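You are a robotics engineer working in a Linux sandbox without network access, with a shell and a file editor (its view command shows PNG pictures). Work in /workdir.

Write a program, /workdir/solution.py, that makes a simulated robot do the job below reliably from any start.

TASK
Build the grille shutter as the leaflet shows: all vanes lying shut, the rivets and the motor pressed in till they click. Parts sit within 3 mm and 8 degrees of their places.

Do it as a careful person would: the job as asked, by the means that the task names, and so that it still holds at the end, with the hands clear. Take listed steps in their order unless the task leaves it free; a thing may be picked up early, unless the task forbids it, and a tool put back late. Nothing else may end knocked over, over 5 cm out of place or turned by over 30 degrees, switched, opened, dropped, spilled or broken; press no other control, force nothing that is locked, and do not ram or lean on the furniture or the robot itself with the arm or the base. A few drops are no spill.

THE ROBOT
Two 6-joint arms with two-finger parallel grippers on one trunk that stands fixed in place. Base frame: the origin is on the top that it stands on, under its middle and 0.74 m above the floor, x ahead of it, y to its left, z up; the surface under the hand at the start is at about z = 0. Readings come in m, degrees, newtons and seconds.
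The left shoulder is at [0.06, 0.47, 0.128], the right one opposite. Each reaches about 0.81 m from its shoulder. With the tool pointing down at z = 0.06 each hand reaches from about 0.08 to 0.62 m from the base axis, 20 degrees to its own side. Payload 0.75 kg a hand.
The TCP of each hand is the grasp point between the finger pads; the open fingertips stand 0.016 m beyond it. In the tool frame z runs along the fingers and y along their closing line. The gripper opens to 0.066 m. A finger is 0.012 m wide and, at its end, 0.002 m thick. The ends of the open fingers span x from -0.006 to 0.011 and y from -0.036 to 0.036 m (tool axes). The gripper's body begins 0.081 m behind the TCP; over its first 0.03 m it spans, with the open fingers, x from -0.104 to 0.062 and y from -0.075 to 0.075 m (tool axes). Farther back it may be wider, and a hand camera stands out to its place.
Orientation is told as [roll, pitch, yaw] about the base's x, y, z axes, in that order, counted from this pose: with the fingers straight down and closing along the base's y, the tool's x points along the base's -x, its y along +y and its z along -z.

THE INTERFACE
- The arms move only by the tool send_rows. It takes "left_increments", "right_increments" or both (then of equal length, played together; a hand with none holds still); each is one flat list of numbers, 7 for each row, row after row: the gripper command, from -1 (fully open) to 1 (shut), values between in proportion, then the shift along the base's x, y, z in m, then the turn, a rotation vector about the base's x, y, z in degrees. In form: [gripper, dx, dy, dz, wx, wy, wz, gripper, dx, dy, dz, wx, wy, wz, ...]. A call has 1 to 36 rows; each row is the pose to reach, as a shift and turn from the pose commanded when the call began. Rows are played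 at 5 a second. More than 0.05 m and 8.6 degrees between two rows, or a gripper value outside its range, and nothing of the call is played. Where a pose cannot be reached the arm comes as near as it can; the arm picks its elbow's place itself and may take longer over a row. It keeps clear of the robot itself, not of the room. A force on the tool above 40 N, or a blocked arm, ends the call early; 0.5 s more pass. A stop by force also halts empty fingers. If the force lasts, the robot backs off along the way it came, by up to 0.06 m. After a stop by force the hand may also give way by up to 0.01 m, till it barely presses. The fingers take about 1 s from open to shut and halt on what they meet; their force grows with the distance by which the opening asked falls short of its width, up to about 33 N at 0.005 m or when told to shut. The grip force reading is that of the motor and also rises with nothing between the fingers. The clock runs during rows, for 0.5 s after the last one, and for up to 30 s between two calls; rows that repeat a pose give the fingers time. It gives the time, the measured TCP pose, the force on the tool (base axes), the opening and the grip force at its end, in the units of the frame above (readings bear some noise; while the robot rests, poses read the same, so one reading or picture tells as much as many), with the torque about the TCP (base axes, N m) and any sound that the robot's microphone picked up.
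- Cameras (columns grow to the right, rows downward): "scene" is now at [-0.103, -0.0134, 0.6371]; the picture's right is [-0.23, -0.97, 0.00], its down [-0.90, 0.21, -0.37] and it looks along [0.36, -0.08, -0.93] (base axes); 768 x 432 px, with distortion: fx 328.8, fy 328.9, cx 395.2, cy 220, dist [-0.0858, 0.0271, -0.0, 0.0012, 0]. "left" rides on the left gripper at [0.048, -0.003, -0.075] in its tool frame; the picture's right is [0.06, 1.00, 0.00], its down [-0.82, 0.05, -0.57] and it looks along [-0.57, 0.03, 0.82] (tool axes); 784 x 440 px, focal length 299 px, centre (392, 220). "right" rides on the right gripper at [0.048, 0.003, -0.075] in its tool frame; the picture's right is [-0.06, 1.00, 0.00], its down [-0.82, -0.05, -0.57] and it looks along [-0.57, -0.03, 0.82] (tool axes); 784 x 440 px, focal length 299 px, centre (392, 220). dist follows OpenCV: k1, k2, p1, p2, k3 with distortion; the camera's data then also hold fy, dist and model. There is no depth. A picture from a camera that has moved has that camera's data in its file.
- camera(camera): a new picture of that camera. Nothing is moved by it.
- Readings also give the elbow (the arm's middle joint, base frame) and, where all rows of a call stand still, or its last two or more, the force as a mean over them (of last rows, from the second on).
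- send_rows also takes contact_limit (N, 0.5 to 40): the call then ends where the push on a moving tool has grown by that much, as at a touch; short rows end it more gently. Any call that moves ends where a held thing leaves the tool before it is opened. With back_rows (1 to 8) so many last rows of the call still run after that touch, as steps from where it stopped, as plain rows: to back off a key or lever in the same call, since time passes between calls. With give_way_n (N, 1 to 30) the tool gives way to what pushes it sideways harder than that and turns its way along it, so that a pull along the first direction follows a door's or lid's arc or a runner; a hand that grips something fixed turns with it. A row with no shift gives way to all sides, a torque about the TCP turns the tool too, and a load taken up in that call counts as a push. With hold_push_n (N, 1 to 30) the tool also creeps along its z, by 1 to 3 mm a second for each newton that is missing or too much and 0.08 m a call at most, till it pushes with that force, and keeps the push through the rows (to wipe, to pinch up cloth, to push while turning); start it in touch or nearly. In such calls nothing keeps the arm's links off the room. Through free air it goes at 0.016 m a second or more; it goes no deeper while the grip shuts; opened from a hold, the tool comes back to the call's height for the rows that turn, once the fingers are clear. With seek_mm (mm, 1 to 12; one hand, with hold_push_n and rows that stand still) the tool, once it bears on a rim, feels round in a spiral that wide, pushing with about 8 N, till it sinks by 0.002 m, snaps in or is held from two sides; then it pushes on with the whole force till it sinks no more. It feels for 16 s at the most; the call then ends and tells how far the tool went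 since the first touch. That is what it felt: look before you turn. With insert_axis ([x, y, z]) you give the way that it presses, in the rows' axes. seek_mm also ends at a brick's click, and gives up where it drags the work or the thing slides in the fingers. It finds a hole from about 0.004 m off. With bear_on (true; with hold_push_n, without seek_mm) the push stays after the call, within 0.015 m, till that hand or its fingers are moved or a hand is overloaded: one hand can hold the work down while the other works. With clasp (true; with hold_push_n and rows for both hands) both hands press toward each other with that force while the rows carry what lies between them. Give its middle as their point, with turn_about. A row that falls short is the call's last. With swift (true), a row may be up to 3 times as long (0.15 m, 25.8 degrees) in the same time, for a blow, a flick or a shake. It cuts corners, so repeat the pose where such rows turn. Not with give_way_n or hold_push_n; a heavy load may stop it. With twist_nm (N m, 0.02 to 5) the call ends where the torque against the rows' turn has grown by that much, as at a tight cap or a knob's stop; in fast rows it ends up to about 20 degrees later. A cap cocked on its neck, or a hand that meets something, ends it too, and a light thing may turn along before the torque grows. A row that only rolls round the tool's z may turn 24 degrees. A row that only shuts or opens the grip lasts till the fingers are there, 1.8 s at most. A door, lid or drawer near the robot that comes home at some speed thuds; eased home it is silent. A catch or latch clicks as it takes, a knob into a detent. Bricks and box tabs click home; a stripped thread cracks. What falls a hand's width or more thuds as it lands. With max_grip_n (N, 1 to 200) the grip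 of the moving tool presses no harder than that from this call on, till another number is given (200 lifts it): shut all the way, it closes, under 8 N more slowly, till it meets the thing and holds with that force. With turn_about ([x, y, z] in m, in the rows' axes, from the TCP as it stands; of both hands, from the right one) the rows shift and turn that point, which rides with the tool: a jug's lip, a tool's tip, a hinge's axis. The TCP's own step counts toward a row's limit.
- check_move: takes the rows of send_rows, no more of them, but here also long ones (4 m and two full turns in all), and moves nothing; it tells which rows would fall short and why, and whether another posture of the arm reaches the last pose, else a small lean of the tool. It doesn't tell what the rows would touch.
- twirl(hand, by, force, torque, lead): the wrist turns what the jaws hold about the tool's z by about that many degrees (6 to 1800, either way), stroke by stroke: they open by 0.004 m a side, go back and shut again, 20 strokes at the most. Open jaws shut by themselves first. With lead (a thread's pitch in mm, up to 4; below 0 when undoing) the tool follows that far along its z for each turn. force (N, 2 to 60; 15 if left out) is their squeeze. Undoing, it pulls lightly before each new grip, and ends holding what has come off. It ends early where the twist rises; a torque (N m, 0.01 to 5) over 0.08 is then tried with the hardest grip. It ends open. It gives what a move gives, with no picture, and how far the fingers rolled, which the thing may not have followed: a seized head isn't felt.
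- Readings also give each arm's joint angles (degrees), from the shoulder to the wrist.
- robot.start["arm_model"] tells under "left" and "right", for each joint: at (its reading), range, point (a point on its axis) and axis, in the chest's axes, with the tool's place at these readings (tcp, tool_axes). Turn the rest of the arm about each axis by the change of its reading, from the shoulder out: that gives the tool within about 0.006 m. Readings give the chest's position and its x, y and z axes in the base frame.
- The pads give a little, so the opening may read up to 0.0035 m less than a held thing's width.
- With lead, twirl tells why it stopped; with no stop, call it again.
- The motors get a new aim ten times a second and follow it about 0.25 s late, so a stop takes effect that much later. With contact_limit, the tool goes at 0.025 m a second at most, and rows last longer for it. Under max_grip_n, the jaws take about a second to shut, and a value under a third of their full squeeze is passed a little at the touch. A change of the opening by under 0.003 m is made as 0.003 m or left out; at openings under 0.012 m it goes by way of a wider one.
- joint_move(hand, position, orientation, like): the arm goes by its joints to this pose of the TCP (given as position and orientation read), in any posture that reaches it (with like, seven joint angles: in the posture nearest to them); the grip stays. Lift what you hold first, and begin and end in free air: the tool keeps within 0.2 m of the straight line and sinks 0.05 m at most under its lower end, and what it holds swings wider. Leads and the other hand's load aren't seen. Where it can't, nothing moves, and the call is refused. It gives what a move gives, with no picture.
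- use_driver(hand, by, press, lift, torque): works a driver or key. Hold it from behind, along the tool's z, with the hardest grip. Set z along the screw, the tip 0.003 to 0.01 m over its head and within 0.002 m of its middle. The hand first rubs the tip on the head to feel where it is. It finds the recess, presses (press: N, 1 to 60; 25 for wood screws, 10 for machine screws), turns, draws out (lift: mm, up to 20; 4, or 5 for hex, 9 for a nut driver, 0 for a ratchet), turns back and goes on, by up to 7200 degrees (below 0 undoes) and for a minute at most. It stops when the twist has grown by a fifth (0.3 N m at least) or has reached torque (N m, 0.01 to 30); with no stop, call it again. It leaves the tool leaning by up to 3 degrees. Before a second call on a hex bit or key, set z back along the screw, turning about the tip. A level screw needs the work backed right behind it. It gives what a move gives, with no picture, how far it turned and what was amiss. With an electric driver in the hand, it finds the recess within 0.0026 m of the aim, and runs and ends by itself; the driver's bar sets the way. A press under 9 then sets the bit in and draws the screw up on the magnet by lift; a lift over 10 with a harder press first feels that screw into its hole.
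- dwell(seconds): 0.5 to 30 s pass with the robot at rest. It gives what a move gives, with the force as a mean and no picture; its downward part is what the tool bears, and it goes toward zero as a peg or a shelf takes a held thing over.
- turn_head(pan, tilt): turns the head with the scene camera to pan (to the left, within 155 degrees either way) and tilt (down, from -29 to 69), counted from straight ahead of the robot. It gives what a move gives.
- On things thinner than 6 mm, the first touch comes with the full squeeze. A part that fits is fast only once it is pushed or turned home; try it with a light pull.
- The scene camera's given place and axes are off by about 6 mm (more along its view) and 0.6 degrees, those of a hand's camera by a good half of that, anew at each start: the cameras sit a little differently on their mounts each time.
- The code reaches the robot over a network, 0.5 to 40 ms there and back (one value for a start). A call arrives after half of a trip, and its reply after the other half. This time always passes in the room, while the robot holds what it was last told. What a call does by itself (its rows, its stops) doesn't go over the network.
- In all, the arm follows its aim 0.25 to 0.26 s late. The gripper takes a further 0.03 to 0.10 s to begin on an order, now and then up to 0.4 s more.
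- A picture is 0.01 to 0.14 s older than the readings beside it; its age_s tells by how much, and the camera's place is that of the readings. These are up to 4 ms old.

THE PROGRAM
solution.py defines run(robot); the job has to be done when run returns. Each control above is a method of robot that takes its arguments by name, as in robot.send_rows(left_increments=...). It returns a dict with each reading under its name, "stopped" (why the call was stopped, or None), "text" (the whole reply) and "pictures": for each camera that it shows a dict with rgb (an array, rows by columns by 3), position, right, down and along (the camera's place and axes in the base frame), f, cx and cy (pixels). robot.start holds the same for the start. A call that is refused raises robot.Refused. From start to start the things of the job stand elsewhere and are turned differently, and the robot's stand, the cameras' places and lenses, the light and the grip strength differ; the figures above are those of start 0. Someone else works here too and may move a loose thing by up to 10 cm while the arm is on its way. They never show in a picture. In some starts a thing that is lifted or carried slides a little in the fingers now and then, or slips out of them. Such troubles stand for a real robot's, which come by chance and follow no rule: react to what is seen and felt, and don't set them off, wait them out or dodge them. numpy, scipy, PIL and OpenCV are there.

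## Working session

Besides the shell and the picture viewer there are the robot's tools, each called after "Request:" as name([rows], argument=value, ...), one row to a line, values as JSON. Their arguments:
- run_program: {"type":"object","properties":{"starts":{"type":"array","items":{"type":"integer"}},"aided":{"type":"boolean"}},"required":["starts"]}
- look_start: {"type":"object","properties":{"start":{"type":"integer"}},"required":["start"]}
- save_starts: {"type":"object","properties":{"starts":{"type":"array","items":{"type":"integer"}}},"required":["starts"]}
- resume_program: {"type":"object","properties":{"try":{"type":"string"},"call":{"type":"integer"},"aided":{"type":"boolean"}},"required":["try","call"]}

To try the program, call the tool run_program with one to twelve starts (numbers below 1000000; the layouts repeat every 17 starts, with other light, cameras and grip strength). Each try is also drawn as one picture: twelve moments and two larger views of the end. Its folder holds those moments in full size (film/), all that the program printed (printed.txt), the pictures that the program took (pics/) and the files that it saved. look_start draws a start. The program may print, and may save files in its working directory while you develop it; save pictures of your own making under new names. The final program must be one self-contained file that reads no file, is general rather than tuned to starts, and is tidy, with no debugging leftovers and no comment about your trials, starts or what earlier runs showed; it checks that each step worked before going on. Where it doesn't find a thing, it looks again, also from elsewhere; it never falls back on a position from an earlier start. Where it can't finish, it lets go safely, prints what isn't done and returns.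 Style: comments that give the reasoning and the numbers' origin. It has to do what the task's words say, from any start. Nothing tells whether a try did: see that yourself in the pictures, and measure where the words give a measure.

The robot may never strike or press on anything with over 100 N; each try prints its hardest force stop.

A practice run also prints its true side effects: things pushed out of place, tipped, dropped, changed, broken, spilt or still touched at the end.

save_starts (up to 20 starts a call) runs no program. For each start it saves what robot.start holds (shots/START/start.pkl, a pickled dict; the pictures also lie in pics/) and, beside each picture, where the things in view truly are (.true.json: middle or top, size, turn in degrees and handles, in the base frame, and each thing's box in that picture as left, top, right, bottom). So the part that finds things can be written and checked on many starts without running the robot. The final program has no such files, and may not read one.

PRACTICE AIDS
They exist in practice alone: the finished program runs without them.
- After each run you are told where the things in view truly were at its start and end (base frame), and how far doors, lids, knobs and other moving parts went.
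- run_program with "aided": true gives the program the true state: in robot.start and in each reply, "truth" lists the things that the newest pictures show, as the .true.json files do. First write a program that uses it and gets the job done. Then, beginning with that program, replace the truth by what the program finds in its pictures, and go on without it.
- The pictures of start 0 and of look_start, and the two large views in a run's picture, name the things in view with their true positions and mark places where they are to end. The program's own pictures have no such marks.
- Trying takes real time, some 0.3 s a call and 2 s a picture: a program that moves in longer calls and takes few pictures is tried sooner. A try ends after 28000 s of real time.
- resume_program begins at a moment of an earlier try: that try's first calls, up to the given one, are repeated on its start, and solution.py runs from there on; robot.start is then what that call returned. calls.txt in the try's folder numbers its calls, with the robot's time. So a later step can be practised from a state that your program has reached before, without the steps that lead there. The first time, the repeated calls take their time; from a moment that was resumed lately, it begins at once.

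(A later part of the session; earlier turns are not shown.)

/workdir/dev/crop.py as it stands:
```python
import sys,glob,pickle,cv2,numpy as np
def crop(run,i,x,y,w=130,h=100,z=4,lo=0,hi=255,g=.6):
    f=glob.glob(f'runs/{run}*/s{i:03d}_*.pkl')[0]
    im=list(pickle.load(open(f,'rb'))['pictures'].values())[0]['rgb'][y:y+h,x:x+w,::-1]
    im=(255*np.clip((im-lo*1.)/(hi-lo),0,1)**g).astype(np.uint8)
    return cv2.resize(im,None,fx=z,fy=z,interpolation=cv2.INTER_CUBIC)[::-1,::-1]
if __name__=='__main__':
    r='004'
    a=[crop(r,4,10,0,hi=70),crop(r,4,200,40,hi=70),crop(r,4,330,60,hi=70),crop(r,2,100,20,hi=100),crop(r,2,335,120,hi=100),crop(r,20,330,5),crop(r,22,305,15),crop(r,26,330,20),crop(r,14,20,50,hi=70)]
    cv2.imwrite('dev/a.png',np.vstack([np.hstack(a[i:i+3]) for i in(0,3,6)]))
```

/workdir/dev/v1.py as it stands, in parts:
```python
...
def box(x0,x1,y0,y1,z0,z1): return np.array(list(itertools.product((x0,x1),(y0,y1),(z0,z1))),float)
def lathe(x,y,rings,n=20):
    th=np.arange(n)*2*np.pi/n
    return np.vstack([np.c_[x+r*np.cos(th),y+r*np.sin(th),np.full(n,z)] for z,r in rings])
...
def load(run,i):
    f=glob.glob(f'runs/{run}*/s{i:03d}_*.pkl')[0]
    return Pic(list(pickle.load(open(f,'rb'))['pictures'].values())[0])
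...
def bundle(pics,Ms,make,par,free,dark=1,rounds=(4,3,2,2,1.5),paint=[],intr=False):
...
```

View /workdir/dev/a.png

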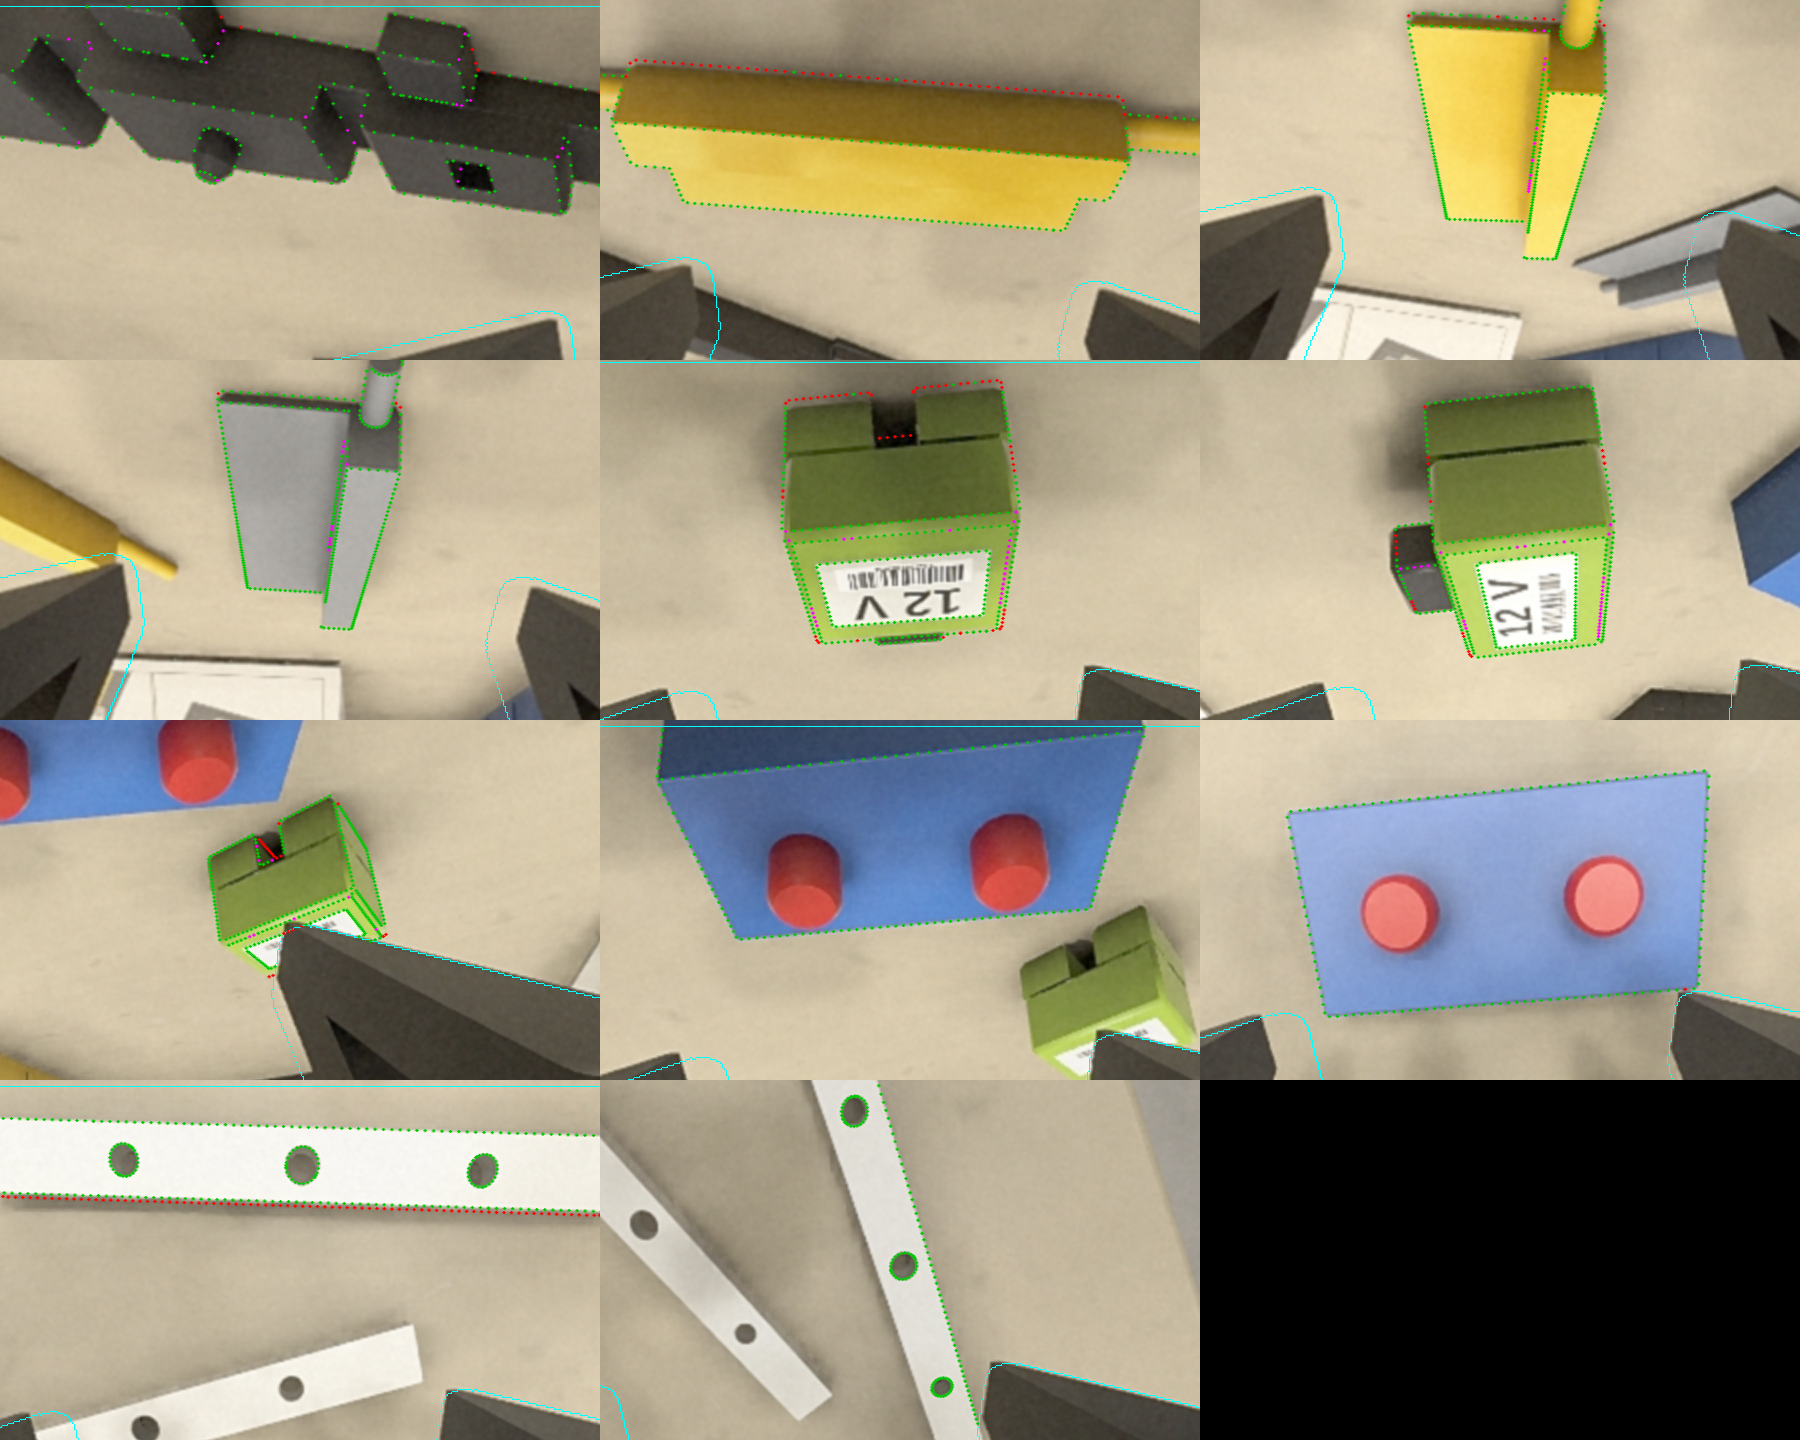

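```bash
cd /workdir && cat > dev/g2.py <<'E'
import sys; sys.path.insert(0,'dev')
from v1 import *
M0=pickle.load(open('dev/t2.pkl','rb'))
def do(name,make,par,fixed,ids,paint=[]):
    print(name); pics=[load('004',i) for i in ids]
    Ms,par=bundle(pics,[M0[i,name] for i in ids],make,par,[k for k in par if k not in fixed],dark=0,paint=paint,rounds=(3,2,2,2,1.5,1.5))
def vane(L,rw,rh,rz,bx,bz0,bz1,px,pz,pr,y0,y1):
    return [box(-rw,rw,-L,L,rz,rh),box(rw,bx,-L,L,bz0,bz1),lathe(px,pz,[(-y0,pr),(-L,pr)])[:,[0,2,1]],lathe(px,pz,[(L,pr),(y1,pr)])[:,[0,2,1]]]
vp=dict(L=53,rw=6,rh=18,rz=1,bx=36,bz0=1,bz1=3.5,px=0,pz=3.5,pr=3.5,y0=69,y1=83)
do('drive vane',vane,dict(vp),['y1','rh'],[11,12,13,14,15])
do('vane',vane,dict(vp,y1=69),['y1','rh','L'],[16,17,18])
def bar(L,w,h,hp,r1,r2):
    return [box(-L,L,-w,w,0,h)]+[lathe(x,0,[(h-1,r),(h+.02,r)]) for x,r in((-hp,r1),(0,r2),(hp,r1))]
do('keeper bar',bar,dict(L=80,w=8,h=12,hp=44,r1=3.4,r2=4),['hp','h'],[25,26,27],paint=[1,2,3])
def cb(x0,x1,y0,y1,z0,z1,c): return np.vstack([box(x0,x1,y0+c,y1-c,z0+c,z1-c),box(x0+c,x1-c,y0,y1,z0+c,z1-c),box(x0+c,x1-c,y0+c,y1-c,z0,z1)])
def motor(a,b,h,c,c2,z0,cw,cy,c0,c1,la,lb,sw,sh):
    return [cb(-a,a,-b,b,sh,h,c),cb(-cw,cw,b-2,cy,c0,c1,.6),box(-la,la,-lb,lb,h-1,h+.02),cb(-a,-sw,-b,b,z0,sh,c2),cb(sw,a,-b,b,z0,sh,c2),box(-sw,sw,0,b-1,1,sh)]
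do('motor',motor,dict(a=22,b=17.5,h=36,c=1.5,c2=1,z0=0,cw=8.7,cy=28,c0=18,c1=29,la=17,lb=10,sw=4.3,sh=13),['a','h'],[19,20,21,22,23],paint=[1,2])
def holder(a,b,h,p,r,z1,c,cz):
    return [box(-a,a,-b,b,0,h)]+[lathe(x,0,[(h,r),(z1-cz,r),(z1,r-c)],32) for x in(-p,p)]
do('rivet holder',holder,dict(a=45,b=22.5,h=26,p=22,r=8,z1=38,c=1.3,cz=1.3),['a','h'],[23,24],paint=[1,2])
E
python dev/g2.py; cat > dev/cr.py <<'E'
import sys; sys.path.insert(0,'dev')
from crop import *
r='004'
a=[crop(r,23,310,45,70,70,8),crop(r,14,365,10,70,70,8),crop(r,20,335,10,70,70,8)]
cv2.imwrite('dev/a.png',np.hstack(a))
E
python dev/cr.py
```

```text
drive vane
L=53.04(0.04) rw=6.07(0.01) rz=1.54(0.04) bx=36.17(0.05) bz0=1.24(0.06) bz1=4.13(0.04) px=0.15(0.02) pz=3.56(0.03) pr=3.41(0.02) y0=68.99(0.06) | bias,df,k1 [-0.002  0.     0.   ] med 0.1
vane
rw=6.04(0.02) rz=1.09(0.11) bx=35.94(0.06) bz0=1.07(0.07) bz1=3.88(0.05) px=-0.06(0.03) pz=3.47(0.06) pr=3.51(0.03) y0=68.91(0.06) | bias,df,k1 [0.0325 0.     0.    ] med 0.104
keeper bar
L=79.71(0.05) w=7.85(0.03) r1=3.54(0.01) r2=4.16(0.02) | bias,df,k1 [0.2566 0.     0.    ] med 0.083
motor
b=16.97(0.01) c=1.47(0.02) c2=-0.05(0.02) z0=1.81(0.04) cw=8.92(0.03) cy=28.78(0.03) c0=18.41(0.07) c1=29.38(0.05) la=16.99(0.02) lb=10.00(0.01) sw=4.58(0.05) sh=14.35(0.04) | bias,df,k1 [-0.4203  0.      0.    ] med 0.13
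rivet holder
b=22.57(0.02) p=22.05(0.02) r=7.92(0.01) z1=37.86(0.11) c=1.24(0.09) cz=2.51(0.13) | bias,df,k1 [-0.2355  0.      0.    ] med 0.094
```

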